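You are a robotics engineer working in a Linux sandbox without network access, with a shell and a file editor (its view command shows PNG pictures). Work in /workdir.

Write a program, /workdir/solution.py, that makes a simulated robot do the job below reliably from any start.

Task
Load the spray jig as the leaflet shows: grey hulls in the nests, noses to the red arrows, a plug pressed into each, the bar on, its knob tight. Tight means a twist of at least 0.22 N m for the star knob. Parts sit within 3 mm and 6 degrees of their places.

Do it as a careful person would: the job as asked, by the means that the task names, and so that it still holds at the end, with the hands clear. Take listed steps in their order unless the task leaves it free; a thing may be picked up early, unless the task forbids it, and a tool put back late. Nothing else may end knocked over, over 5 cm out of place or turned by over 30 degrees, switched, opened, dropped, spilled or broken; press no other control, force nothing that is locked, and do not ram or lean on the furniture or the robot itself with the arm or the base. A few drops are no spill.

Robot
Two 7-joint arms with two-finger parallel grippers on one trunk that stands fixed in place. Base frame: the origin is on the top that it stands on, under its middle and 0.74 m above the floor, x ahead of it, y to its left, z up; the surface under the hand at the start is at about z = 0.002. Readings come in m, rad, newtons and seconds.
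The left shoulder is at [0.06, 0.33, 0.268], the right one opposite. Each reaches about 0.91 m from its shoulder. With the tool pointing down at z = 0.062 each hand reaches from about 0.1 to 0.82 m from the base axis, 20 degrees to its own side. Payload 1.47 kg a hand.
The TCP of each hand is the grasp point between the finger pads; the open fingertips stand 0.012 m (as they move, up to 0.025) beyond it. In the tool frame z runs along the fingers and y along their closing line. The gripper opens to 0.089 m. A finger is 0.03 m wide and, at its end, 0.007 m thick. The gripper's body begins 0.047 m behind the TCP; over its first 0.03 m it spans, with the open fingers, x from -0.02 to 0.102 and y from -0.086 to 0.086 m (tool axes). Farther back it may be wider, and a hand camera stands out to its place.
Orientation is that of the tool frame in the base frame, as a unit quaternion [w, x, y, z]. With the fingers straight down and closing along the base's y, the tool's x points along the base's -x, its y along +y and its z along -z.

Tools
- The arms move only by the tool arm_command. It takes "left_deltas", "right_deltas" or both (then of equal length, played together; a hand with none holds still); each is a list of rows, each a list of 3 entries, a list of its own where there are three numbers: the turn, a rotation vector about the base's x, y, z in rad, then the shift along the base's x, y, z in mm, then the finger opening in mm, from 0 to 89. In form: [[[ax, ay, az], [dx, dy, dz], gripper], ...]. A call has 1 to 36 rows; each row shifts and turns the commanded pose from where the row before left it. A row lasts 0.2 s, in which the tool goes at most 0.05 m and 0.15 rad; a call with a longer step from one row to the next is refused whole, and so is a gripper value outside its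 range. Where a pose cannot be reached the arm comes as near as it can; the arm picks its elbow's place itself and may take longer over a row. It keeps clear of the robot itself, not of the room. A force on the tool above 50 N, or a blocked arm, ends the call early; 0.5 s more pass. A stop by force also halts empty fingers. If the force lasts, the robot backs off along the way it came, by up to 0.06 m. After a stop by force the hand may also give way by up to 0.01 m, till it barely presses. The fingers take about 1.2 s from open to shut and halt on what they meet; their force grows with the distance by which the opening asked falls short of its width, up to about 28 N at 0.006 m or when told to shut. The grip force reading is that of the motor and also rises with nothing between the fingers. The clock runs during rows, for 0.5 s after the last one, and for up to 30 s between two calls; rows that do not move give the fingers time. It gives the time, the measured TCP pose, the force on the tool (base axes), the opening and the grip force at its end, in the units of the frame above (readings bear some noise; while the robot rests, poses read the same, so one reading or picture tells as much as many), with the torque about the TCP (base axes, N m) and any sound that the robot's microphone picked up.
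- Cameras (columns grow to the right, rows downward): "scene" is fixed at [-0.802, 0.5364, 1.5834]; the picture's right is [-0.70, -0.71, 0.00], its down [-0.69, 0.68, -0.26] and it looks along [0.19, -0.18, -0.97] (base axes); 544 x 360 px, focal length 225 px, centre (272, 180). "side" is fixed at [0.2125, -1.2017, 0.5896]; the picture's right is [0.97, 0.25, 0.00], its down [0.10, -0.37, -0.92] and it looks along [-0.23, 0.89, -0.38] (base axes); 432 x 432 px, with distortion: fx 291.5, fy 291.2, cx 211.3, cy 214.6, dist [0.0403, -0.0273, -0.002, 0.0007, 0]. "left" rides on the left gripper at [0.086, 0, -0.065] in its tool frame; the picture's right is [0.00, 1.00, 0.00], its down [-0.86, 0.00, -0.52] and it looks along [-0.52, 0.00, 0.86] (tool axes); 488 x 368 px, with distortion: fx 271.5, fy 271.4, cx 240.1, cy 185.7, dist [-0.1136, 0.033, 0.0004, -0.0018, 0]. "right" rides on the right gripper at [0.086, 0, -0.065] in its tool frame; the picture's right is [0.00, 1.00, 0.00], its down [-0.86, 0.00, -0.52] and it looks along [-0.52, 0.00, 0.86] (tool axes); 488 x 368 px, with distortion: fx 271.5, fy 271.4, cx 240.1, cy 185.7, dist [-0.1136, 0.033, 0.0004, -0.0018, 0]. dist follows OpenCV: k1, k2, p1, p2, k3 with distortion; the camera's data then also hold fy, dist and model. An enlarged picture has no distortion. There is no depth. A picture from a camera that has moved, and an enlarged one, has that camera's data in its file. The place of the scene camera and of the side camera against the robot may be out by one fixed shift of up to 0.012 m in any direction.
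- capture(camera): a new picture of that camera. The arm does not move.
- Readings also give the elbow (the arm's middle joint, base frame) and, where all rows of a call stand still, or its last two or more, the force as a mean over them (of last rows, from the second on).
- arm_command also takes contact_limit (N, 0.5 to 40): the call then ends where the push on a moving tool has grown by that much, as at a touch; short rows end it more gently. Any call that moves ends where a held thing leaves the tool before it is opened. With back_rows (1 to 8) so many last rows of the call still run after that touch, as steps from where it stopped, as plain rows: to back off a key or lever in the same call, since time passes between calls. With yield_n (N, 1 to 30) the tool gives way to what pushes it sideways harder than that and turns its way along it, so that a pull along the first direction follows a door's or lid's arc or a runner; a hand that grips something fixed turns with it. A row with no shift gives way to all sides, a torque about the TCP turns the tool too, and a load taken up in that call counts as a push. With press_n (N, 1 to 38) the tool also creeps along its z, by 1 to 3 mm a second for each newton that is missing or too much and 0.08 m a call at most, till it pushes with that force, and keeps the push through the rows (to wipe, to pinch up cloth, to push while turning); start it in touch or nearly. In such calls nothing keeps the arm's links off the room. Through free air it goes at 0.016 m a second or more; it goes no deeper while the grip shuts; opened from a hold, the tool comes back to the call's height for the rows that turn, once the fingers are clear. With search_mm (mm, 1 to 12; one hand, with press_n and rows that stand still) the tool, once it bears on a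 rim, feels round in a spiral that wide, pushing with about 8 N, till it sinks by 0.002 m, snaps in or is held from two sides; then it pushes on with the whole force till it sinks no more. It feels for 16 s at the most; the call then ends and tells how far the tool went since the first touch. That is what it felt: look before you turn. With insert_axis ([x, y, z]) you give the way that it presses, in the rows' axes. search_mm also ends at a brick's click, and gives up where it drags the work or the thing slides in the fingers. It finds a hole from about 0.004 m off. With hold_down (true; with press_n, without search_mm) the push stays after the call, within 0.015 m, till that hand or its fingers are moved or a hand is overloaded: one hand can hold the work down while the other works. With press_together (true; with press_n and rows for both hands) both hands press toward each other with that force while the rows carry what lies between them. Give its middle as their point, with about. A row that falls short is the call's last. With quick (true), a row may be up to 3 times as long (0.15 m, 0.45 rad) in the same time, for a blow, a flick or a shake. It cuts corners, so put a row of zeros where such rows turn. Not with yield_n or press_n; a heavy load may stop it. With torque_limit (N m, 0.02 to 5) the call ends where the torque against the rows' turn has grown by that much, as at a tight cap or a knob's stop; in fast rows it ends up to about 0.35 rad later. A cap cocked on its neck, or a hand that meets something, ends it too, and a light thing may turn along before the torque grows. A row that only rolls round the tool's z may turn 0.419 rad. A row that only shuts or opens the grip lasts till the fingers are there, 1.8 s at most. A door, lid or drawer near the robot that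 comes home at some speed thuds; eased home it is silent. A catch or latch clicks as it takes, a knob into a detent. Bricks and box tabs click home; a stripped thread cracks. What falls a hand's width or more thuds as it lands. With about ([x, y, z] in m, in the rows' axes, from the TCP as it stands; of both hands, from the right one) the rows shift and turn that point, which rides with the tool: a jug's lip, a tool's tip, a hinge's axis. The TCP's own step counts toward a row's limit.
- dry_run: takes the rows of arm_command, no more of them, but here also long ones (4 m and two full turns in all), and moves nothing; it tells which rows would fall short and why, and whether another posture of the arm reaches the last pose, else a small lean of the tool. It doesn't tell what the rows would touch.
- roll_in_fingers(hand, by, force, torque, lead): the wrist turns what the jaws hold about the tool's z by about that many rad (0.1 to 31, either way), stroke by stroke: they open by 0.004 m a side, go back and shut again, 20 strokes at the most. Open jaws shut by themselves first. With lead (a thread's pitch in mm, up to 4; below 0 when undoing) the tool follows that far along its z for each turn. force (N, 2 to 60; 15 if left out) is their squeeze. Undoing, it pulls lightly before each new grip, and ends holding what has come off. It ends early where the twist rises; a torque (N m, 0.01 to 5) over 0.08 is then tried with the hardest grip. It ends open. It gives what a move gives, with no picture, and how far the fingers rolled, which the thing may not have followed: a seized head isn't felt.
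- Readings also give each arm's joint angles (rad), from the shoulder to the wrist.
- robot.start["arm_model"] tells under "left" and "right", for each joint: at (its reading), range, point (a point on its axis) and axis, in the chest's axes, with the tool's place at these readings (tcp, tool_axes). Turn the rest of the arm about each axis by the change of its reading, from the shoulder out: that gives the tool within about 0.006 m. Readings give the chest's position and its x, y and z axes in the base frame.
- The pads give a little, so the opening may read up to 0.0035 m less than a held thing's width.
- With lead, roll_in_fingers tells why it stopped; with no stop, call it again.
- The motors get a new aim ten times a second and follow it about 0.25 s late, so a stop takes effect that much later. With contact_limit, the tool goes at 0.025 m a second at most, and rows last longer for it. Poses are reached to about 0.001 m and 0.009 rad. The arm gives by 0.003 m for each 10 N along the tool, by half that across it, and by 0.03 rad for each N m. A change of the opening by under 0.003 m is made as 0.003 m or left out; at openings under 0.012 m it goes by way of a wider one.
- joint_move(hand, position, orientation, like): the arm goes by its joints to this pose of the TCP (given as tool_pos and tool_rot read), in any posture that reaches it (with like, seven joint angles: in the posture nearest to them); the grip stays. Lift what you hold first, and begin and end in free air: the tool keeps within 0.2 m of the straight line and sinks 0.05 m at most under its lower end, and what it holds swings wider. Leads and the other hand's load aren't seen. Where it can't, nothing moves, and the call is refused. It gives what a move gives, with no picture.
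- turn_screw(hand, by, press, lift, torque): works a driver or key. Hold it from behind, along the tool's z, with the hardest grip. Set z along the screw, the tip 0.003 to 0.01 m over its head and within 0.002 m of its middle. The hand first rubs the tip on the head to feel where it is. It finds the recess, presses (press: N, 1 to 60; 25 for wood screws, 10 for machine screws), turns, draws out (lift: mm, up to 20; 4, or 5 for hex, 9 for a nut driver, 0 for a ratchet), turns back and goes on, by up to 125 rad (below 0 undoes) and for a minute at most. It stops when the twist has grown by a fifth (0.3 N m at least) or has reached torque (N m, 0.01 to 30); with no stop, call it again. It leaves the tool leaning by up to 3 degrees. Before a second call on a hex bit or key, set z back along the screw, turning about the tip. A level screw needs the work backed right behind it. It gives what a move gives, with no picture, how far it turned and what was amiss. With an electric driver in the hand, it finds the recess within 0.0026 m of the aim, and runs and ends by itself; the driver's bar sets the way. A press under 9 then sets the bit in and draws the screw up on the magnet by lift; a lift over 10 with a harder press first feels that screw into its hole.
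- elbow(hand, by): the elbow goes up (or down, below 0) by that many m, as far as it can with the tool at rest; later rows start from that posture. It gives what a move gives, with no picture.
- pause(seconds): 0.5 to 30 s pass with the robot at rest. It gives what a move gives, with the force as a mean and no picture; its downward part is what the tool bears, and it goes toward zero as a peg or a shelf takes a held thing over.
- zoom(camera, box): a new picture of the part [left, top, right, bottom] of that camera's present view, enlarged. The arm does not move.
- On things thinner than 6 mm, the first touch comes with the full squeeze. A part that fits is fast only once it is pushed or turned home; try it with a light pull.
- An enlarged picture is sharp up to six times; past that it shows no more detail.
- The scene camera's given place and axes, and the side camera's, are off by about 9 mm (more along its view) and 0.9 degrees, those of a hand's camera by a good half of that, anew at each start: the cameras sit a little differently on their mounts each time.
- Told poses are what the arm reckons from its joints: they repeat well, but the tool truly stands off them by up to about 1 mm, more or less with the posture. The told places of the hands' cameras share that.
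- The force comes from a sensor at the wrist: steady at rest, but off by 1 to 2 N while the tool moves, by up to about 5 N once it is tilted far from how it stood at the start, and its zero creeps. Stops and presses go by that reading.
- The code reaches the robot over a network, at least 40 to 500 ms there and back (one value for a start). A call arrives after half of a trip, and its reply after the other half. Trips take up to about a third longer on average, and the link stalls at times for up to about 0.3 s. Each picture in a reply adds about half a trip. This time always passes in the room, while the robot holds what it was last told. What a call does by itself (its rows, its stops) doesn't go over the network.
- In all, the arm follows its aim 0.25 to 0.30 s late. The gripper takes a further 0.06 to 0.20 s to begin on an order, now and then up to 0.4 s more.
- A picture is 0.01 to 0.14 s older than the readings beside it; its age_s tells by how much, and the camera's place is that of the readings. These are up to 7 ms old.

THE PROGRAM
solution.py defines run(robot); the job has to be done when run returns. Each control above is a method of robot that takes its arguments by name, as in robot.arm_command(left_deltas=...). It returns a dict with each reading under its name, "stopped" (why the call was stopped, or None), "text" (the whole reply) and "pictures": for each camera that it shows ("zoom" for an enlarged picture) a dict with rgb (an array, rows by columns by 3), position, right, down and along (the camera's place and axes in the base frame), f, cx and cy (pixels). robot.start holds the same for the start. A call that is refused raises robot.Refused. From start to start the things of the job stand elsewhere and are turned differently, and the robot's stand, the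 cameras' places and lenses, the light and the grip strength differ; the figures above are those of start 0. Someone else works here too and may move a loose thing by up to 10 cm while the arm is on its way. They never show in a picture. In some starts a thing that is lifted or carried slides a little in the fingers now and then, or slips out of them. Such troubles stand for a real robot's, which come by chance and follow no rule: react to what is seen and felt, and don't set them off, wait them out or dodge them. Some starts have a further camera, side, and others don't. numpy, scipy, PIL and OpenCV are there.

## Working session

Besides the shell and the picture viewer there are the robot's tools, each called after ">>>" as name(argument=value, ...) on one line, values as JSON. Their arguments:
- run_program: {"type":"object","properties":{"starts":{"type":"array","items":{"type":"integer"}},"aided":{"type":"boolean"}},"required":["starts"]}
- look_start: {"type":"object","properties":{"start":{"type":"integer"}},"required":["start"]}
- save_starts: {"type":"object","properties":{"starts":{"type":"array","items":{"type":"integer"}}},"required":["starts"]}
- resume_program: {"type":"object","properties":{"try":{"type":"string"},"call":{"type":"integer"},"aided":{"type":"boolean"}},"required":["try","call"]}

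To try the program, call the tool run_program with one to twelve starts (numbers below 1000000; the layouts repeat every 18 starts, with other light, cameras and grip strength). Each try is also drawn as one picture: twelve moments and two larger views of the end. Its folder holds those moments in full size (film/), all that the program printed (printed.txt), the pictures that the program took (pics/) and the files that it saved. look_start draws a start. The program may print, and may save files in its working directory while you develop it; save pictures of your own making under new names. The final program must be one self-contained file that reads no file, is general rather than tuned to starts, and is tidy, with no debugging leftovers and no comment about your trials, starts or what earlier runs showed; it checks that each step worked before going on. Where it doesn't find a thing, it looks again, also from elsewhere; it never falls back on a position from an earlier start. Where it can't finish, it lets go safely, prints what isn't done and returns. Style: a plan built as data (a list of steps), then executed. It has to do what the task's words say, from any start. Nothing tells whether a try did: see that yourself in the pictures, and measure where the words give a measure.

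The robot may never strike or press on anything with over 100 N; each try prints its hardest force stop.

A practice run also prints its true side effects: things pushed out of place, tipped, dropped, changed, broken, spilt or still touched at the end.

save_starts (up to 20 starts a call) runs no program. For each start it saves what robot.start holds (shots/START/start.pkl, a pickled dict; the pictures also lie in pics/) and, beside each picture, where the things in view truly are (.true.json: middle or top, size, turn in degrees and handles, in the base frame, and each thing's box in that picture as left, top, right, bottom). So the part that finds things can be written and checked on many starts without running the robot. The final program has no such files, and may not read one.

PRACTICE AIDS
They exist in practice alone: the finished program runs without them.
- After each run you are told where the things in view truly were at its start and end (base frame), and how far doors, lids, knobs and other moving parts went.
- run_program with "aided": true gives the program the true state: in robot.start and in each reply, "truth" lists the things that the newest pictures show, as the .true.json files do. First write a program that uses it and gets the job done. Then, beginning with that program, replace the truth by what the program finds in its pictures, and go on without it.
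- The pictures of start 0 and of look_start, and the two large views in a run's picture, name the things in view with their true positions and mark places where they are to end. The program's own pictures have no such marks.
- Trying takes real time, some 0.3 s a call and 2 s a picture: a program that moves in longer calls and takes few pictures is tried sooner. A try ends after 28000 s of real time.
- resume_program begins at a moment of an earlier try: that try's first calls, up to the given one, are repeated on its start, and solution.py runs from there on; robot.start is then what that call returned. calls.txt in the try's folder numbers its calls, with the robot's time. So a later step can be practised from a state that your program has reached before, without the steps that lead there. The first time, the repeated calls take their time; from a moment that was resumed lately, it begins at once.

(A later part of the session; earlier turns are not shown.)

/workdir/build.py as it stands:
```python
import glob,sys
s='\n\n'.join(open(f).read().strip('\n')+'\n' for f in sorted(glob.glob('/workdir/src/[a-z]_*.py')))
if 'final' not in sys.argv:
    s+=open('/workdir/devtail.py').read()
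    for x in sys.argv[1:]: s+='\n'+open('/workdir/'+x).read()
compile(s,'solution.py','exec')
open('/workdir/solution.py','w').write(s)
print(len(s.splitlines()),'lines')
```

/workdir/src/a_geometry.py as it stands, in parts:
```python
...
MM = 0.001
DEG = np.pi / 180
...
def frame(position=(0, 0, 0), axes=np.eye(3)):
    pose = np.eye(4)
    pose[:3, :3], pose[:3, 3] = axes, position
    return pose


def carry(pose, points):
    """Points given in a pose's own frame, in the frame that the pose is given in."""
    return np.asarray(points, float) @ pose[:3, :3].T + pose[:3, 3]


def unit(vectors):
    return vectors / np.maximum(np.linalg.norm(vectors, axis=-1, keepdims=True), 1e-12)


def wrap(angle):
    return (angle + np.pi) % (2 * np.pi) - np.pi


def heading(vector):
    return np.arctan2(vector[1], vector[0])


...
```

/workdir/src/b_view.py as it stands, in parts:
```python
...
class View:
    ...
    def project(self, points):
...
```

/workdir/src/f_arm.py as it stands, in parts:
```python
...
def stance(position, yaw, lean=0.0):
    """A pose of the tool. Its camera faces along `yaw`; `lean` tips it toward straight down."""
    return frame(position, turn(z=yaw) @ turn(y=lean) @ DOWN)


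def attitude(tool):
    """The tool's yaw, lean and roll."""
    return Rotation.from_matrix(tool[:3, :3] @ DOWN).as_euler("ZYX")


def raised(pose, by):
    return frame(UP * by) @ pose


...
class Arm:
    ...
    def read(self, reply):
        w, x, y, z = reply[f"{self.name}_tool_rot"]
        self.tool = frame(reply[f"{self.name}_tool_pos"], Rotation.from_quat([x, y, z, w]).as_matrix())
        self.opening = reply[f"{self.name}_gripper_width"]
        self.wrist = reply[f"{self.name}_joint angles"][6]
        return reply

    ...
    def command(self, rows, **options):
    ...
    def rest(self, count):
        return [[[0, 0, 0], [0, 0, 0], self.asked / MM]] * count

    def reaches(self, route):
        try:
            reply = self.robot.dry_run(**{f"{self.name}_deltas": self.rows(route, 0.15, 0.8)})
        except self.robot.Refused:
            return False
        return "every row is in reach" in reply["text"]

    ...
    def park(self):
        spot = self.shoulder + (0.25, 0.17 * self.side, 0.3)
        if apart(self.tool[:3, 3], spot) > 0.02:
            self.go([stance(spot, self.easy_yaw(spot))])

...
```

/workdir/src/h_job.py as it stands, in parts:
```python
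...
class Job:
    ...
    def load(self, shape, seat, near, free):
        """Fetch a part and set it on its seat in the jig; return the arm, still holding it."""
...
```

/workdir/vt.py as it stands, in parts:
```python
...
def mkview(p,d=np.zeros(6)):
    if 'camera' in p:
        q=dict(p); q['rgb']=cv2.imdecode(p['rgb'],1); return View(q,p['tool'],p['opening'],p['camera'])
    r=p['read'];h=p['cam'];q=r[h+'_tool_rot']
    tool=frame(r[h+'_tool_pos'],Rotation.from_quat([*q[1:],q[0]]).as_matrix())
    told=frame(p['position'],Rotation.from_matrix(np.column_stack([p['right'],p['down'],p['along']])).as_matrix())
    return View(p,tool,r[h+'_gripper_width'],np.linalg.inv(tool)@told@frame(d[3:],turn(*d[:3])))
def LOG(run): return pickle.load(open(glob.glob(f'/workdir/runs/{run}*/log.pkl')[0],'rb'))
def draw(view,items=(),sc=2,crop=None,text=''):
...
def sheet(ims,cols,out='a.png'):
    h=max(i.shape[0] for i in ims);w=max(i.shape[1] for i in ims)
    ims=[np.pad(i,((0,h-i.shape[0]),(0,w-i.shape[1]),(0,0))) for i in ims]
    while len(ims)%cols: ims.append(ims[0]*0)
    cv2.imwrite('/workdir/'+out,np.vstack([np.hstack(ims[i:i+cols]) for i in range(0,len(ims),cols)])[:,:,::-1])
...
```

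```bash
cd /workdir && cat > t_w.py <<'E'
exec(open('vt.py').read())
ims=[]
for run in ('016_start0','016_start1','016_start2','016_start4'):
    L=LOG(run)
    p=[p for p in L if p['cam']=='left' and 'search' in p['tag']][0]
    v=mkview(p); im=draw(v,sc=1.5,text=run)
    for dy in (0.5,0.55,0.6,0.65):
        pts=np.array([(x,p['jig'][1,3]+dy,0) for x in np.linspace(-0.1,0.6,36)])
        for uv in v.project(pts): cv2.circle(im,tuple((uv*1.5).astype(int)),1,(255,0,0) if dy==0.6 else (0,0,255),-1)
    ims.append(im)
sheet(ims,2)
import json
for n in range(18):
    T={}
    for f in glob.glob(f'shots/{n}/pics/*.true.json'):
        for t in json.load(open(f))['things']: T[(t['name'],tuple(t['centre']))]=t
    g=lambda k:[(round(t['centre'][0]*1000),round(t['centre'][1]*1000),t['yaw']) for t in T.values() if t['name'].endswith(k)]
    print(n,'knob',g('knob'),'bar',g('bar'),'tray',g('tray'),'leaf',g('leaflet'))
E
python3 t_w.py; sed -n '/done: hull in nest 3/,/done: hull in nest 4/p' runs/016_start4/printed.txt | cut -c1-200 | head -40
```

```text
0 knob [(158, -115, 157.0)] bar [(438, 65, -96.0)] tray [(283, 434, -72.0)] leaf [(599, 60, -91.0)]
1 knob [(22, -182, 49.0)] bar [(455, -4, -87.0)] tray [(312, 346, -113.0), (343, -337, -79.0)] leaf [(598, 10, -90.0)]
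2 knob [(224, 22, -175.0)] bar [(485, -109, -89.0)] tray [(303, -401, -85.0), (344, 302, -65.0)] leaf [(647, 0, -89.0)]
3 knob [(178, 58, 75.0)] bar [(510, 41, -91.0)] tray [(318, -323, -80.0), (297, 351, -99.0)] leaf [(643, -27, -88.0)]
4 knob [(192, -136, -145.0)] bar [(453, -14, -84.0)] tray [(319, -350, -99.0), (299, 367, -97.0)] leaf [(601, -35, -90.0)]
5 knob [(125, 32, 24.0)] bar [(503, -81, -89.0)] tray [(322, 328, -88.0), (341, -414, -91.0)] leaf [(641, -120, -91.0)]
6 knob [(188, -129, 15.0)] bar [(462, -58, -89.0)] tray [(377, 282, -84.0), (274, -386, -98.0)] leaf [(638, -49, -89.0)]
7 knob [(205, -43, 175.0)] bar [(503, 3, -92.0)] tray [(312, -340, -103.0), (311, 372, -65.0)] leaf [(638, -90, -89.0)]
8 knob [(159, -34, 150.0)] bar [(480, -11, -94.0)] tray [(382, -350, -97.0), (442, 373, -74.0)] leaf [(639, -9, -90.0)]
9 knob [(108, -20, 122.0)] bar [(478, 139, -89.0)] tray [(285, 434, -79.0), (434, -220, -90.0)] leaf [(638, 142, -89.0)]
10 knob [(239, 6, 32.0)] bar [(484, -23, -92.0)] tray [(354, 310, -74.0), (311, -360, -85.0)] leaf [(642, -41, -91.0)]
11 knob [(179, -230, 5.0)] bar [(501, 68, -95.0)] tray [(281, 371, -107.0), (388, -356, -112.0)] leaf [(648, 10, -90.0)]
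12 knob [(210, -90, -47.0)] bar [(468, -57, -90.0)] tray [(277, -404, -113.0), (325, 327, -70.0)] leaf [(637, -57, -89.0)]
13 knob [(141, 87, -145.0)] bar [(491, 253, -94.0)] tray [(259, 512, -71.0), (357, -198, -86.0)] leaf [(642, 137, -92.0)]
14 knob [(164, -175, 143.0)] bar [(506, -27, -90.0)] tray [(297, -383, -74.0), (450, 312, -75.0)] leaf [(648, -40, -90.0)]
15 knob [(247, -221, -116.0)] bar [(481, -68, 101.0)] tray [(269, -377, -88.0), (303, 303, -61.0)] leaf [(644, -36, -88.0)]
16 knob [(180, 94, -95.0)] bar [(479, -62, -92.0)] tray [(422, -362, -89.0), (329, 325, -69.0)] leaf [(637, -10, -89.0)]
17 knob [(229, 202, 82.0)] bar [(493, 87, -83.0)] tray [(281, 410, -62.0), (370, -307, -92.0)] leaf [(648, 28, -90.0)]
done: hull in nest 3
   #95 151s l follow<go<overlook<search [272.5 355.3 238.3] [-173.8   22.8   -0.2] q7 0.63 F[0.3, 0.2, 0.2] w61.3  
   #96 pic27 l look<overlook<search<pick
      sight hull [314.2 49.4 2.9] yaw 179.8 up(0.0,0.0,1.00) agree 0.78 | true [0.319, 0.056, 0.021] yaw -90.0 tilt 0 err [-1.8 -6.6 -7.3]
      sight hull [334.2 321.3 4.1] yaw 169.7 up(0.0,0.0,1.00) agree 0.89 | true [0.338, 0.321, 0.017] yaw -100.0 tilt 0 err [-0.9 -0.2 -2.1]
      sight plug [217.8 335.1 2.6] yaw 0.0 up(0.0,0.0,1.00) agree 0.72 | true [0.219, 0.335, 0.015] yaw -97.0 tilt 0 err [-1.2  0.1 -3.4]
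      sight plug [227.5 417.5 2.2] yaw 0.0 up(0.0,0.0,1.00) agree 0.79 | true [0.229, 0.417, 0.015] yaw -97.0 tilt 0 err [-1.5  0.5 -3.8]
   #98 154s l follow<approach<pick<load [359.1 316.7 100.8] [169.6   0.3  -0.1] q7 0.55 F[0.0, 0.2, 0.2] w64.1  
   #99 pic28 l look<pick<load<nest_hull
      sight hull [334.8 321.1 5.2] yaw 170.1 up(0.0,0.0,1.00) agree 0.98 | true [0.338, 0.321, 0.017] yaw -100.0 tilt 0 err [-0.2 -0.4 -1. ]
      fit pick hull x2 [334.3 321.3 4.6] yaw 170.0 up(0.0,0.0,1.00) moved [-0.5  0.2 -0.7] agree [0.94, 0.98] | true [0.338, 0.321, 0.017] yaw -100.0 tilt 0 err [-0.8 -0.3 -1.7]
   #100 156s l follow<pick<load<nest_hull [358.3 316.8  68.8] [170.1   0.    0.2] q7 0.57 F[0.3, 0.3, 0.1] w64.1  
   #101 158s l feel<pick<load<nest_hull [359.3 316.3  47.8] [170.1   0.1   0.1] q7 0.60 F[-0.5, 0.1, 1.8] w64.1 TOUCH 
hull in nest 4: the fingers met something beside the hull
   #102 160s l set_fingers<recover [358.4 316.9  47.5] [170.1   0.1   0.1] q7 0.60 F[0.0, 0.3, 0.1] w75.3  
   #103 161s l follow<recover [358.2 317.5  96.4] [170.1   0.1   0.1] q7 0.54 F[0.0, 0.3, 0.0] w75.3  
   #104 163s r set_fingers<recover [ 310.  -499.8  299.7] [145.7  -0.1   0. ] q7 -0.14 F[0.7, -0.1, 0.0] w72.0  
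   #105 164s r follow<recover [ 310.  -499.8  299.7] [145.7  -0.1   0. ] q7 -0.14 F[0.8, 0.0, 0.0] w72.0  
   #107 167s l follow<go<overlook<search [272.8 356.1 238.4] [-173.8   22.8   -0. ] q7 0.61 F[0.3, 0.1, 0.4] w75.3  
   #108 pic29 l look<overlook<search<pick
      sight hull [314.3 49.1 2.8] yaw -180.0 up(0.0,0.0,1.00) agree 0.81 | true [0.319, 0.056, 0.021] yaw -90.0 tilt 0 err [-1.7 -6.9 -7.5]
      sight hull [339.4 381.4 3.9] yaw 168.2 up(0.0,0.0,1.00) agree 0.89 | true [0.344, 0.38, 0.017] yaw -102.0 tilt 0 err [-1.6  0.8 -2.3]
      sight plug [217.9 334.9 2.9] yaw 0.0 up(0.0,0.0,1.00) agree 0.72 | true [0.219, 0.335, 0.015] yaw -97.0 tilt 0 err [-1.1 -0.1 -3.1]
      sight plug [227.6 417.3 2.5] yaw 0.0 up(0.0,0.0,1.00) agree 0.76 | true [0.229, 0.417, 0.015] yaw -97.0 tilt 0 err [-1.4  0.3 -3.5]
   #110 170s l follow<approach<pick<load [345.1 373.1 121.9] [171.9   3.9   0.1] q7 0.42 F[-0.1, 0.1, 0.1] w64.1 stopped in row 8 (left hand): the arm was blocked (forearm on something outside); the c
hull in nest 4: the left arm was stopped: stopped in row 8 (left hand): the arm was blocked (forearm on something outside); the commanded pose is now the measured one
   #111 172s l set_fingers<recover [345.1 373.1 121.8] [171.9   3.9   0.1] q7 0.42 F[-0.1, 0.4, 0.0] w75.3  {'stops so far': 1}
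   #112 173s l follow<recover [345.1 373.1 121.8] [171.9   3.9   0.1] q7 0.42 F[-0.1, 0.1, 0.0] w75.3  {'stops so far': 1}
   #113 174s r set_fingers<recover [ 310.  -499.8  299.6] [145.7  -0.1   0. ] q7 -0.14 F[0.5, 0.0, 0.1] w83.2  {'stops so far': 1}
   #114 176s r follow<recover [ 310.  -499.8  299.6] [145.7  -0.1   0. ] q7 -0.14 F[0.3, 0.2, -0.3] w83.2  {'stops so far': 1}
   #116 178s l follow<go<overlook<search [272.9 355.6 237.9] [-173.7   23.1    0. ] q7 0.59 F[0.8, 0.3, 0.5] w75.3  {'stops so far': 1}
   #117 pic30 l look<overlook<search<pick
      sight hull [314.6 48.9 2.9] yaw -179.9 up(0.0,0.0,1.00) agree 0.84 | true [0.319, 0.056, 0.021] yaw -90.0 tilt 0 err [-1.4 -7.1 -7.3]
      sight hull [339.7 381.4 4.1] yaw 167.9 up(0.0,0.0,1.00) agree 0.85 | true [0.344, 0.38, 0.017] yaw -102.0 tilt 0 err [-1.3  0.8 -2.1]
      sight plug [218.1 334.9 2.7] yaw 0.0 up(0.0,0.0,1.00) agree 0.76 | true [0.219, 0.335, 0.015] yaw -97.0 tilt 0 err [-0.9 -0.1 -3.3]
      sight plug [227.9 417.2 2.6] yaw 0.0 up(0.0,0.0,1.00) agree 0.84 | true [0.229, 0.417, 0.015] yaw -97.0 tilt 0 err [-1.1  0.2 -3.4]
   #119 182s l follow<approach<pick<load [364.4 376.4  97.5] [168.1   0.1   0.1] q7 0.35 F[-0.1, 0.4, 0.2] w64.1  {'stops so far': 1}
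   #120 pic31 l look<pick<load<nest_hull
      sight hull [340.3 381.3 5.2] yaw 168.0 up(0.0,0.0,1.00) agree 0.96 | true [0.344, 0.38, 0.017] yaw -102.0 tilt 0 err [-0.8  0.7 -1.1]
      fit pick hull x2 [339.8 381.4 4.6] yaw 168.0 up(0.0,0.0,1.00) moved [-0.5  0.  -0.5] agree [0.89, 0.97] | true [0.344, 0.38, 0.017] yaw -102.0 tilt 0 err [-1.2  0.8 -1.6]
```

View /workdir/a.png

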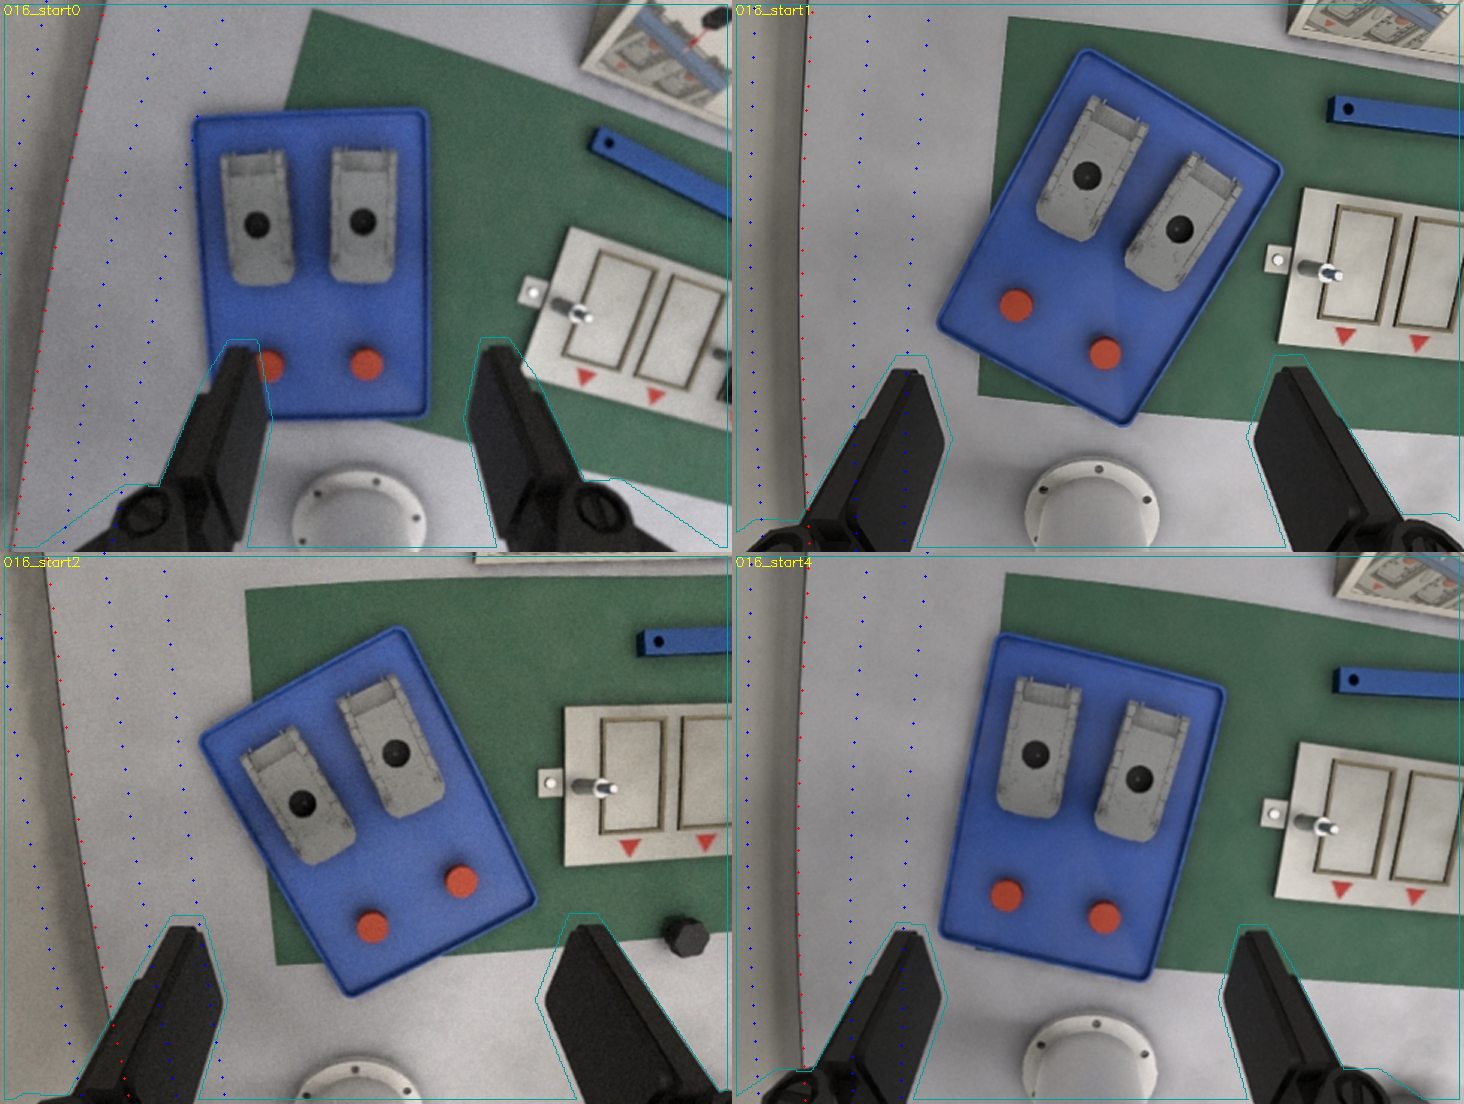

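```bash
cd /workdir && cat > x4.py <<'E'
class Chain:
    def __init__(self, start, name):
        model = start["arm_model"][name]
        chest = frame(start["chest position"], np.transpose(start["chest axes"]))
        self.at, self.range = np.array(model["at"]), np.array(model["range"])
        self.points = carry(chest, model["point"])
        self.axes = np.array(model["axis"]) @ chest[:3, :3].T
        self.axes = unit(self.axes)
        self.tool = chest @ frame(model["tcp"], np.transpose(model["tool_axes"]))
    def place(self, angles):
        pose, points, axes = np.eye(4), [], []
        for point, axis, change in zip(self.points, self.axes, angles - self.at):
            points.append(carry(pose, point)); axes.append(pose[:3, :3] @ axis)
            spin = cv2.Rodrigues(axis * change)[0]
            pose = pose @ frame(point - spin @ point, spin)
        return pose @ self.tool, np.array(points), np.array(axes)
    def solve(self, tool):
        side = -np.sign(self.axes[0, 2])
        bearing = heading(carry(tool, (0, 0, -0.25)) - self.points[0])
        angles = np.array([-side * bearing, -0.2, 0, 2.3, 0, 1.0, side * wrap(attitude(tool)[0] - bearing + np.pi)])
        for _ in range(30):
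            pose, points, axes = self.place(angles)
            miss = np.r_[(tool - pose)[:3, 3], 0.2 * cv2.Rodrigues(tool[:3, :3] @ pose[:3, :3].T)[0][:, 0]]
            if np.linalg.norm(miss) < 0.2 * MM:
                return angles
            slope = np.c_[np.cross(axes, pose[:3, 3] - points), 0.2 * axes]
            slope[2] = 0
            step = slope @ np.linalg.solve(slope.T @ slope + 1e-4 * np.eye(6), miss)
            angles = angles + step / max(1, 2 * abs(step).max())
        return None
def _run(robot):
    job=Job(robot)
    job.arms[1].park()
    arm=job.arms[0]; ch=Chain(robot.start,'left')
    def jm(tool):
        t=_tm.process_time(); q=ch.solve(tool); t=_tm.process_time()-t
        print('WANT',(tool[:3,3]*1000).round(1),np.degrees(attitude(tool)).round(1),q,f'{t*1000:.0f}ms')
        if q is None: return
        x,y,z,w=Rotation.from_matrix(tool[:3,:3]).as_quat()
        try: r=arm.read(robot.joint_move(hand='left',position=tool[:3,3].tolist(),orientation=[w,x,y,z],like=q.tolist()))
        except robot.Refused: return
        arm.aim=tool
        print('   FKerr',((ch.place(np.array(r['left_joint angles']))[0]-arm.tool)[:3,3]*1000).round(1),[l for l in r['text'].splitlines() if not l.startswith(('left','right','chest','time'))])
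        arm.command(arm.rest(3))
        return True
    jm(stance((0.3,0.1,0.15),np.pi))
    jm(stance((0.3,0.35,0.15),np.pi))
    jm(stance((0.33,0.0,0.12),0))
    jm(stance((0.33,0.35,0.12),0.5))
    jm(stance((0.33,-0.1,0.12),np.pi,0.5))
    jm(stance((0.33,0.33,0.12),np.pi/2,0.5))
    for x in (0.27,0.25,0.23,0.21,0.19):
        for lean in (0,-15,-30):
            if jm(stance((x,0.33,0.1),np.pi,lean*DEG)):
                print('   descent',arm.reaches([raised(arm.aim,-0.065)]),ch.solve(raised(arm.aim,-0.065)))
    jm(stance((0.3,0.33,0.2),np.pi))
E
python3 build.py x4.py
```

```text
1154 lines
```

>>> run_program(starts=[6], aided=true)

```text
start 6: the program ran to its end; ended at 97 s after 61 calls; force stops 0; side effects: none; picture: runs/018_start6/film.png
truly, at the start (base frame, m): primed hull middle [0.418, 0.328, 0.017], turned -82.0 degrees; primed hull middle [0.426, 0.246, 0.017], turned -87.0 degrees; primed hull middle [0.324, -0.352, 0.017], turned 84.0 degrees; primed hull middle [0.312, -0.433, 0.017], turned -100.0 degrees; clamp bar middle [0.462, -0.058, 0.008], turned -89.0 degrees; masking plug middle [0.299, 0.316, 0.015], turned -84.0 degrees; masking plug middle [0.307, 0.234, 0.015], turned -84.0 degrees; masking plug middle [0.205, -0.334, 0.015], turned -98.0 degrees; masking plug middle [0.193, -0.415, 0.015], turned -98.0 degrees; star knob middle [0.188, -0.129, 0.011], turned 15.0 degrees; blue kitting tray middle [0.377, 0.282, 0.007], turned -84.0 degrees; blue kitting tray middle [0.274, -0.386, 0.007], turned -98.0 degrees; leaflet middle [0.638, -0.049, 0.133], turned -89.0 degrees
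truly, at the end (base frame, m): primed hull middle [0.418, 0.328, 0.017], turned -82.0 degrees; primed hull middle [0.426, 0.246, 0.017], turned -87.0 degrees; primed hull middle [0.324, -0.352, 0.017], turned 84.0 degrees; primed hull middle [0.312, -0.433, 0.017], turned -100.0 degrees; clamp bar middle [0.462, -0.058, 0.008], turned -89.0 degrees; masking plug middle [0.299, 0.316, 0.015], turned -84.0 degrees; masking plug middle [0.307, 0.234, 0.015], turned -84.0 degrees; masking plug middle [0.205, -0.334, 0.015], turned -98.0 degrees; masking plug middle [0.193, -0.415, 0.015], turned -98.0 degrees; star knob middle [0.188, -0.129, 0.011], turned 15.0 degrees; blue kitting tray middle [0.377, 0.282, 0.007], turned -84.0 degrees; blue kitting tray middle [0.274, -0.386, 0.007], turned -98.0 degrees; shipping label middle [0.259, -0.76, 0.075], turned -90.0 degrees; label feeder middle [0.285, -0.76, 0.038], turned -90.0 degrees; green model box middle [0.074, -0.72, 0.021], turned -2.0 degrees
19] F[-0.1, 0.1, -0.1] w88.7 stopped (left hand): the arm was blocked (forearm on something outside); the commanded pose is now the measured one {'stops so far': 2}
   FKerr [-0.3  0.1 -0. ] ['the left forearm leant on something, up to 105 N', 'hardest press of base, trunk or arm so far: 95 N', 'stops so far: 2', 'stopped (left hand): the arm was blocked (forearm on something outside); the commanded pose is now the measured one']
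   #52 86s l jm<_run [298.  339.3 107.4] [-165.    22.3    7.2] q[ 0.97 -0.71 -0.59  2.97  2.14 -0.62 -1.68] E[ -5 477 519] F[0.0, 0.1, -0.2] w88.7  {'stops so far': 2}
   descent True [-0.     -1.6725  0.      3.4908 -0.      1.3238  0.0002]
WANT [190. 330. 100.] [180. -15.   0.] [-0.0002 -0.9543  0.      3.1035  0.      1.2542  0.0001] 1ms
   #54 90s l jm<_run [189.7 330.5  99.3] [-179.8  -14.8    0.2] q[-0.   -0.96 -0.    3.11  0.    1.25 -0.  ] E[-151  329  478] F[-0.1, 0.0, -0.3] w88.7  {'stops so far': 2}
   FKerr [-0.2  0.   0.3] ['hardest press of base, trunk or arm so far: 95 N', 'stops so far: 2']
   #55 91s l jm<_run [189.9 330.3  99.4] [-179.8  -14.8    0.1] q[-0.   -0.96  0.    3.11  0.    1.25 -0.  ] E[-150  329  479] F[-0.1, 0.1, -0.4] w88.7  {'stops so far': 2}
   descent True [-0.0001 -0.6518  0.      3.1974  0.      0.8577  0.0001]
WANT [190. 330. 100.] [180. -30.   0.] [-0.0002 -0.5356  0.      2.9184  0.      1.2824  0.    ] 1ms
   #57 93s l jm<_run [190.3 330.1  99.6] [-179.7  -29.8   -0.1] q[-0.   -0.54  0.    2.92  0.    1.28  0.  ] E[-45 330 547] F[-0.1, 0.3, -0.5] w88.7  {'stops so far': 2}
   FKerr [-0.3  0.2  0.2] ['hardest press of base, trunk or arm so far: 95 N', 'stops so far: 2']
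   #58 94s l jm<_run [190.1 330.1  99.6] [-179.7  -29.8   -0.1] q[-0.   -0.54  0.    2.92  0.    1.28  0.  ] E[-46 330 546] F[0.0, 0.4, -0.5] w88.7  {'stops so far': 2}
   descent True [-0.0002 -0.2686  0.      2.9749  0.      0.9589  0.    ]
WANT [300. 330. 200.] [180.   0.   0.] [-0.0002 -0.8378  0.      2.7925 -0.      1.1868  0.    ] 1ms
   #60 96s l jm<_run [300.2 330.1 200.5] [-179.9    0.    -0.1] q[-0.   -0.84  0.    2.79  0.    1.19  0.  ] E[-122  329  503] F[-0.1, 0.0, -0.6] w88.7  {'stops so far': 2}
   FKerr [ 0.2 -0.   0.4] ['hardest press of base, trunk or arm so far: 95 N', 'stops so far: 2']
   #61 97s l jm<_run [299.8 330.  199.9] [-179.9   -0.1   -0.1] q[-0.   -0.84  0.    2.79  0.    1.19  0.  ] E[-122  329  504] F[-0.1, -0.1, -0.4] w88.7  {'stops so far': 2}
END real 61s cpu 0s robot 97s calls 61 pics 0
```

```bash
cd /workdir && cut -c1-260 runs/018_start6/printed.txt
```

```text
   #2 7s r follow<go<park<_run [ 310.  -499.8  299.4] [145.9   0.3   0. ] q[ 0.02 -0.7  -0.45  2.37 -0.29  1.42  0.3 ] E[ -92 -355  523] F[-0.1, 0.2, 0.1] w88.7  
WANT [300. 100. 150.] [180.   0.   0.] [ 0.764  -0.3599  0.      2.6395 -0.0001  0.8619  0.7643] 1ms
   #3 12s l jm<_run [300.1  99.9 149.6] [179.9   0.    0.1] q[ 0.73 -0.36  0.03  2.64  0.02  0.86  0.75] E[ 19 365 561] F[-0.1, 0.3, -0.2] w88.7  
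   FKerr [-0.2  0.2 -0.1] []
   #4 13s l jm<_run [300.2  99.9 149.7] [179.9   0.    0.1] q[ 0.73 -0.36  0.03  2.64  0.02  0.86  0.75] E[ 19 365 561] F[-0.2, 0.4, -0.5] w88.7  
WANT [300. 350. 150.] [180.   0.   0.] [-0.0834 -0.7677  0.      2.9057 -0.      1.0036 -0.0831] 2ms
   #5 15s l jm<_run [300.1 350.2 150.1] [179.9   0.    0.2] q[-0.08 -0.77 -0.    2.9   0.    1.   -0.09] E[-105  317  515] F[-0.3, 0.2, -0.8] w88.7  
   FKerr [ 0.4 -0.   0.6] []
   #6 16s l jm<_run [299.9 349.9 150. ] [179.9   0.    0.1] q[-0.08 -0.77 -0.    2.9   0.    1.   -0.09] E[-105  317  515] F[-0.2, 0.0, -0.6] w88.7  
WANT [330.   0. 120.] [0. 0. 0.] [ 0.8849  0.0163  0.      2.3605 -0.0001  0.7648 -2.2564] 1ms
   #7 20s l jm<_run [329.8  -0.6 120. ] [ 0.  -0.1  0. ] q[ 0.74  0.02  0.15  2.36 -0.    0.76 -2.25] E[ 97 286 560] F[0.3, -0.3, -0.8] w88.7  
   FKerr [-0.8 -0.6  0. ] []
   #8 21s l jm<_run [329.7  -0.2 120. ] [ 0.1 -0.1  0.1] q[ 0.74  0.02  0.14  2.36 -0.    0.76 -2.25] E[ 97 286 560] F[-0.1, 0.2, -0.5] w88.7  
WANT [330. 350. 120.] [28.6  0.   0. ] [-0.0742 -0.5466  0.      2.8747 -0.      0.8135 -2.7156] 1ms
   #9 23s l jm<_run [329.7 350.4 119.6] [28.7  0.1 -0.2] q[-0.04 -0.55 -0.04  2.88 -0.02  0.81 -2.7 ] E[-48 327 545] F[0.1, 0.0, -0.2] w88.7  
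   FKerr [-0.3  0.2  0.1] []
   #10 24s l jm<_run [330.1 350.1 119.7] [28.7  0.  -0.1] q[-0.04 -0.55 -0.04  2.88 -0.02  0.81 -2.7 ] E[-48 327 545] F[0.0, 0.1, -0.3] w88.7  
WANT [ 330. -100.  120.] [180.   28.6   0. ] [ 1.1385  0.1833  0.      2.228  -0.785   0.6639  1.7538] 1ms
   #11 30s l jm<_run [ 330.  -100.   119.6] [180.   28.5  -0.1] q[ 1.08  0.18  0.07  2.22 -0.79  0.67  1.76] E[107 236 546] F[-0.4, 0.4, -0.3] w88.7  
   FKerr [-0.1 -0.2  0.5] []
   #12 32s l jm<_run [330.2 -99.9 119.9] [179.8  28.5  -0.2] q[ 1.07  0.18  0.07  2.22 -0.79  0.67  1.76] E[107 236 546] F[-0.2, 0.2, -0.1] w88.7  
WANT [330. 330. 120.] [90.  28.6  0. ] [-0.3393 -0.3963  0.      2.7901  0.5647  1.0063 -2.2797] 1ms
   #13 37s l jm<_run [329.9 329.8 120.5] [90.  28.7 -0.1] q[-0.3  -0.4  -0.04  2.79  0.55  1.   -2.26] E[ -4 313 558] F[-0.3, 0.3, -0.2] w88.7  
   FKerr [-0.  -0.1 -0.2] []
   #14 39s l jm<_run [329.9 329.7 120.5] [90.  28.7 -0. ] q[-0.3  -0.4  -0.04  2.79  0.55  1.   -2.26] E[ -4 313 558] F[-0.3, 0.3, -0.3] w88.7  
WANT [270. 330. 100.] [180.   0.   0.] [-0.0002 -0.8224  0.      3.0863 -0.      0.8777  0.0001] 2ms
   #15 42s l jm<_run [269.7 329.9 100.1] [180.   0.   0.] q[-0.   -0.82  0.    3.09  0.    0.88 -0.  ] E[-120  329  505] F[-0.1, 0.3, -0.2] w88.7  
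   FKerr [0.1 0.2 0.2] []
   #16 44s l jm<_run [269.9 329.8 100. ] [180.    0.    0.1] q[-0.   -0.82  0.    3.09  0.    0.88 -0.  ] E[-119  329  506] F[0.0, 0.3, -0.4] w88.7  
   descent True [-0.0002 -0.4866  0.      3.1567 -0.0001  0.4715  0.0001]
WANT [270. 330. 100.] [180. -15.   0.] [-0.0002 -0.4951  0.      2.8699 -0.      1.0286  0.    ] 1ms
   #18 45s l jm<_run [269.9 330.4 100. ] [180.  -14.9   0.1] q[-0.   -0.5   0.    2.87  0.    1.03 -0.  ] E[-34 330 550] F[0.0, 0.1, -0.6] w88.7  
   FKerr [ 0.4 -0.2  0.5] []
   #19 47s l jm<_run [269.7 330.3 100. ] [179.9 -14.8   0.1] q[-0.   -0.5   0.    2.87  0.    1.03 -0.  ] E[-35 330 550] F[0.0, 0.2, -0.6] w88.7  
   descent True [-0.0002 -0.2501  0.      2.9295 -0.      0.724   0.    ]
WANT [270. 330. 100.] [180. -30.   0.] [-0.0002 -0.2141  0.      2.6625 -0.      1.2168  0.    ] 3ms
   #21 48s l jm<_run [269.8 329.8 100.1] [-180.   -29.9   -0.1] q[-0.   -0.22  0.    2.66 -0.    1.22  0.  ] E[ 48 330 565] F[-0.3, 0.5, -0.4] w88.7  
   FKerr [0.5 0.3 0.1] []
   #22 50s l jm<_run [269.7 329.9 100.1] [-180.   -29.9   -0.1] q[-0.   -0.22  0.    2.66 -0.    1.22  0.  ] E[ 48 330 565] F[-0.1, 0.3, -0.3] w88.7  
   descent True [-0.0002 -0.0118  0.      2.7047 -0.      0.9722  0.    ]
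WANT [250. 330. 100.] [180.   0.   0.] [-0.0002 -0.9706  0.      3.1437 -0.      0.9685  0.0001] 2ms
   #24 52s l jm<_run [249.6 330.3  99.4] [180.    0.   -0.1] q[-0.   -0.97  0.    3.14  0.    0.97 -0.  ] E[-153  329  476] F[0.2, 0.5, -0.7] w88.7  
   FKerr [ 0.  -0.2  0.3] []
   #25 53s l jm<_run [249.7 330.2  99.6] [180.   -0.1   0. ] q[-0.   -0.97  0.    3.14  0.    0.97 -0.  ] E[-152  329  477] F[0.2, 0.3, -0.8] w88.7  
   descent True [-0.0002 -0.6159  0.      3.226  -0.0001  0.5313  0.0001]
WANT [250. 330. 100.] [180. -15.   0.] [-0.0002 -0.5891  0.      2.9304  0.      1.0625  0.0001] 1ms
   #27 55s l jm<_run [250.  329.8 100.2] [180.  -15.1   0. ] q[-0.   -0.59  0.    2.93  0.    1.06 -0.  ] E[-59 330 541] F[0.0, 0.2, -0.4] w88.7  
   FKerr [-0.3 -0.   0. ] []
   #28 56s l jm<_run [249.8 329.8 100.2] [180.  -15.1   0. ] q[-0.   -0.59  0.    2.93  0.    1.06 -0.  ] E[-60 330 540] F[0.0, 0.1, -0.5] w88.7  
   descent True [-0.0002 -0.3283  0.      2.9961 -0.      0.7356  0.0001]
WANT [250. 330. 100.] [180. -30.   0.] [-0.0002 -0.2855  0.      2.7283 -0.      1.2223  0.    ] 1ms
   #30 58s l jm<_run [249.9 330.3 100.2] [-179.9  -30.1   -0. ] q[-0.   -0.28  0.    2.73  0.    1.23 -0.  ] E[ 28 330 564] F[-0.1, 0.0, -0.5] w88.7  
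   FKerr [ 0.2 -0.   0.2] []
   #31 59s l jm<_run [249.9 330.3 100.3] [180. -30.   0.] q[-0.   -0.29  0.    2.73  0.    1.22 -0.  ] E[ 28 330 564] F[-0.1, 0.0, -0.7] w88.7  
   descent True [-0.0002 -0.069   0.      2.7731 -0.      0.961   0.    ]
WANT [230. 330. 100.] [180.   0.   0.] [-0.0001 -1.1473  0.      3.1987 -0.      1.09    0.0001] 1ms
   #33 61s l jm<_run [229.9 329.8  99.3] [-179.9    0.1   -0.1] q[ 0.46 -1.28 -0.67  3.16 -0.67  1.27  0.48] E[-167  479  390] F[0.0, -0.1, -0.5] w88.7  
   FKerr [-0.3  0.1 -0. ] []
   #34 63s l jm<_run [230.1 330.2  99.6] [-179.9    0.1   -0.1] q[ 0.46 -1.28 -0.67  3.16 -0.67  1.27  0.48] E[-167  479  391] F[0.0, 0.4, -0.3] w88.7  
   #35 dry l reaches<_run: 'left hand would fall short: row 1 (row 1: joint 2, 4 at its end (1 is at the shoulder); short by 0.014 m and 0.0 rad; another posture of the arm reaches the last pose)'
   descent False [-0.0001 -0.792   0.      3.298  -0.      0.6358  0.0001]
WANT [230. 330. 100.] [180. -15.   0.] [-0.0002 -0.6959  0.      2.9902  0.      1.1091  0.0001] 1ms
   #36 65s l jm<_run [230.5 329.6 100.4] [-180.   -14.9   -0.4] q[ 0.   -0.7   0.    2.99 -0.    1.11  0.  ] E[-88 330 526] F[0.0, 0.2, -0.4] w88.7  
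   FKerr [-0.3  0.3  0. ] []
   #37 66s l jm<_run [230.2 329.7 100.3] [-180.   -14.9   -0.2] q[ 0.   -0.7   0.    2.99 -0.    1.11  0.  ] E[-89 330 526] F[0.0, 0.2, -0.5] w88.7  
   descent True [-0.0002 -0.4175  0.      3.0627 -0.      0.7582  0.0001]
WANT [230. 330. 100.] [180. -30.   0.] [-0.0002 -0.3618  0.      2.7929  0.      1.2341  0.    ] 1ms
   #39 68s l jm<_run [230.1 330.3  99.9] [179.9 -29.8   0. ] q[ 0.   -0.36 -0.    2.79 -0.    1.23  0.  ] E[  4 330 560] F[-0.2, 0.2, -0.6] w88.7  
   FKerr [0.4 0.  0.3] []
   #40 69s l jm<_run [230.  330.3  99.8] [179.9 -29.8   0. ] q[ 0.   -0.36 -0.    2.8  -0.    1.23 -0.  ] E[  5 330 560] F[0.0, 0.1, -0.5] w88.7  
   descent True [-0.0002 -0.1302  0.      2.8407 -0.      0.9547  0.    ]
WANT [210. 330. 100.] [180.   0.   0.] [-0.0001 -1.3599  0.      3.2505 -0.      1.2507  0.0001] 2ms
   #42 73s l jm<_run [191.2 376.2 122.1] [-175.1   -9.4   -6.6] q[ 0.44 -1.31 -0.62  3.07 -0.64  1.57  0.48] E[-174  474  384] F[0.0, 0.5, -0.5] w88.7 stopped (left hand): the arm was blocked (forearm on something outside); the commanded pose is now the measur
   FKerr [-0.4 -0.2  0.1] ['the left forearm leant on something, up to 60 N', 'hardest press of base, trunk or arm so far: 59 N', 'stops so far: 1', 'stopped (left hand): the arm was blocked (forearm on something outside); the commanded pose is now the measure
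   #43 74s l jm<_run [191.3 376.2 122.2] [-175.1   -9.4   -6.5] q[ 0.44 -1.31 -0.62  3.07 -0.64  1.57  0.48] E[-174  474  384] F[0.0, 0.5, -0.5] w88.7  {'stops so far': 1}
   descent True [-0.0001 -1.0639  0.      3.3773 -0.      0.8283  0.0001]
WANT [210. 330. 100.] [180. -15.   0.] [-0.0002 -0.8161  0.      3.0482  0.      1.1714  0.0001] 1ms
   #45 76s l jm<_run [209.7 330.1 100.2] [-179.8  -15.1   -0.4] q[ 0.   -0.82  0.    3.05 -0.    1.18  0.01] E[-117  330  507] F[-0.2, -0.1, -0.4] w88.7  {'stops so far': 1}
   FKerr [-0.  -0.1  0.2] ['hardest press of base, trunk or arm so far: 59 N', 'stops so far: 1']
   #46 77s l jm<_run [209.6 330.2 100.1] [-179.9  -15.1   -0. ] q[ 0.   -0.82 -0.    3.05 -0.    1.18  0.  ] E[-118  330  507] F[-0.3, 0.2, -0.5] w88.7  {'stops so far': 1}
   descent True [-0.0002 -0.5225  0.      3.1295  0.      0.7964  0.0001]
WANT [210. 330. 100.] [180. -30.   0.] [-0.0002 -0.4446  0.      2.8562  0.      1.2535  0.    ] 1ms
   #48 79s l jm<_run [210.  329.5  99.1] [-179.9  -30.3   -0. ] q[ 0.   -0.44 -0.    2.86  0.    1.25  0.  ] E[-17 330 556] F[0.1, 0.4, -0.6] w88.7  {'stops so far': 1}
   FKerr [-0.1  0.3  0.4] ['hardest press of base, trunk or arm so far: 59 N', 'stops so far: 1']
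   #49 80s l jm<_run [210.  329.5  99.3] [-179.9  -30.1   -0. ] q[ 0.   -0.44 -0.    2.86  0.    1.25  0.  ] E[-18 330 555] F[-0.1, 0.4, -0.8] w88.7  {'stops so far': 1}
   descent True [-0.0002 -0.1961  0.      2.908   0.      0.9533  0.    ]
WANT [190. 330. 100.] [180.   0.   0.] [-0.0001 -1.6143  0.      3.2965 -0.      1.4594  0.0002] 2ms
   #51 85s l jm<_run [298.1 339.4 107.4] [-165.    22.3    7.2] q[ 0.97 -0.71 -0.58  2.97  2.14 -0.62 -1.68] E[ -5 476 519] F[-0.1, 0.1, -0.1] w88.7 stopped (left hand): the arm was blocked (forearm on something outside); the commanded pose is now the measured
   FKerr [-0.3  0.1 -0. ] ['the left forearm leant on something, up to 105 N', 'hardest press of base, trunk or arm so far: 95 N', 'stops so far: 2', 'stopped (left hand): the arm was blocked (forearm on something outside); the commanded pose is now the measur
   #52 86s l jm<_run [298.  339.3 107.4] [-165.    22.3    7.2] q[ 0.97 -0.71 -0.59  2.97  2.14 -0.62 -1.68] E[ -5 477 519] F[0.0, 0.1, -0.2] w88.7  {'stops so far': 2}
   descent True [-0.     -1.6725  0.      3.4908 -0.      1.3238  0.0002]
WANT [190. 330. 100.] [180. -15.   0.] [-0.0002 -0.9543  0.      3.1035  0.      1.2542  0.0001] 1ms
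   #54 90s l jm<_run [189.7 330.5  99.3] [-179.8  -14.8    0.2] q[-0.   -0.96 -0.    3.11  0.    1.25 -0.  ] E[-151  329  478] F[-0.1, 0.0, -0.3] w88.7  {'stops so far': 2}
   FKerr [-0.2  0.   0.3] ['hardest press of base, trunk or arm so far: 95 N', 'stops so far: 2']
   #55 91s l jm<_run [189.9 330.3  99.4] [-179.8  -14.8    0.1] q[-0.   -0.96  0.    3.11  0.    1.25 -0.  ] E[-150  329  479] F[-0.1, 0.1, -0.4] w88.7  {'stops so far': 2}
   descent True [-0.0001 -0.6518  0.      3.1974  0.      0.8577  0.0001]
WANT [190. 330. 100.] [180. -30.   0.] [-0.0002 -0.5356  0.      2.9184  0.      1.2824  0.    ] 1ms
   #57 93s l jm<_run [190.3 330.1  99.6] [-179.7  -29.8   -0.1] q[-0.   -0.54  0.    2.92  0.    1.28  0.  ] E[-45 330 547] F[-0.1, 0.3, -0.5] w88.7  {'stops so far': 2}
   FKerr [-0.3  0.2  0.2] ['hardest press of base, trunk or arm so far: 95 N', 'stops so far: 2']
   #58 94s l jm<_run [190.1 330.1  99.6] [-179.7  -29.8   -0.1] q[-0.   -0.54  0.    2.92  0.    1.28  0.  ] E[-46 330 546] F[0.0, 0.4, -0.5] w88.7  {'stops so far': 2}
   descent True [-0.0002 -0.2686  0.      2.9749  0.      0.9589  0.    ]
WANT [300. 330. 200.] [180.   0.   0.] [-0.0002 -0.8378  0.      2.7925 -0.      1.1868  0.    ] 1ms
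   #60 96s l jm<_run [300.2 330.1 200.5] [-179.9    0.    -0.1] q[-0.   -0.84  0.    2.79  0.    1.19  0.  ] E[-122  329  503] F[-0.1, 0.0, -0.6] w88.7  {'stops so far': 2}
   FKerr [ 0.2 -0.   0.4] ['hardest press of base, trunk or arm so far: 95 N', 'stops so far: 2']
   #61 97s l jm<_run [299.8 330.  199.9] [-179.9   -0.1   -0.1] q[-0.   -0.84  0.    2.79  0.    1.19  0.  ] E[-122  329  504] F[-0.1, -0.1, -0.4] w88.7  {'stops so far': 2}
END real 61s cpu 0s robot 97s calls 61 pics 0
```

```bash
cd /workdir && cat > t_w.py <<'E'
exec(open('vt.py').read())
import json
ims=[]
for n in (1,9):
    for c in ('scene','side'):
        try: im=cv2.imread(f'shots/{n}/pics/000_{c}.png')[:,:,::-1]
        except Exception: continue
        if c=='scene': im=cv2.resize(im,None,fx=1.5,fy=1.5)
        ims.append(im)
sheet(ims,2)
E
python3 t_w.py
```

```text
(no output)
```

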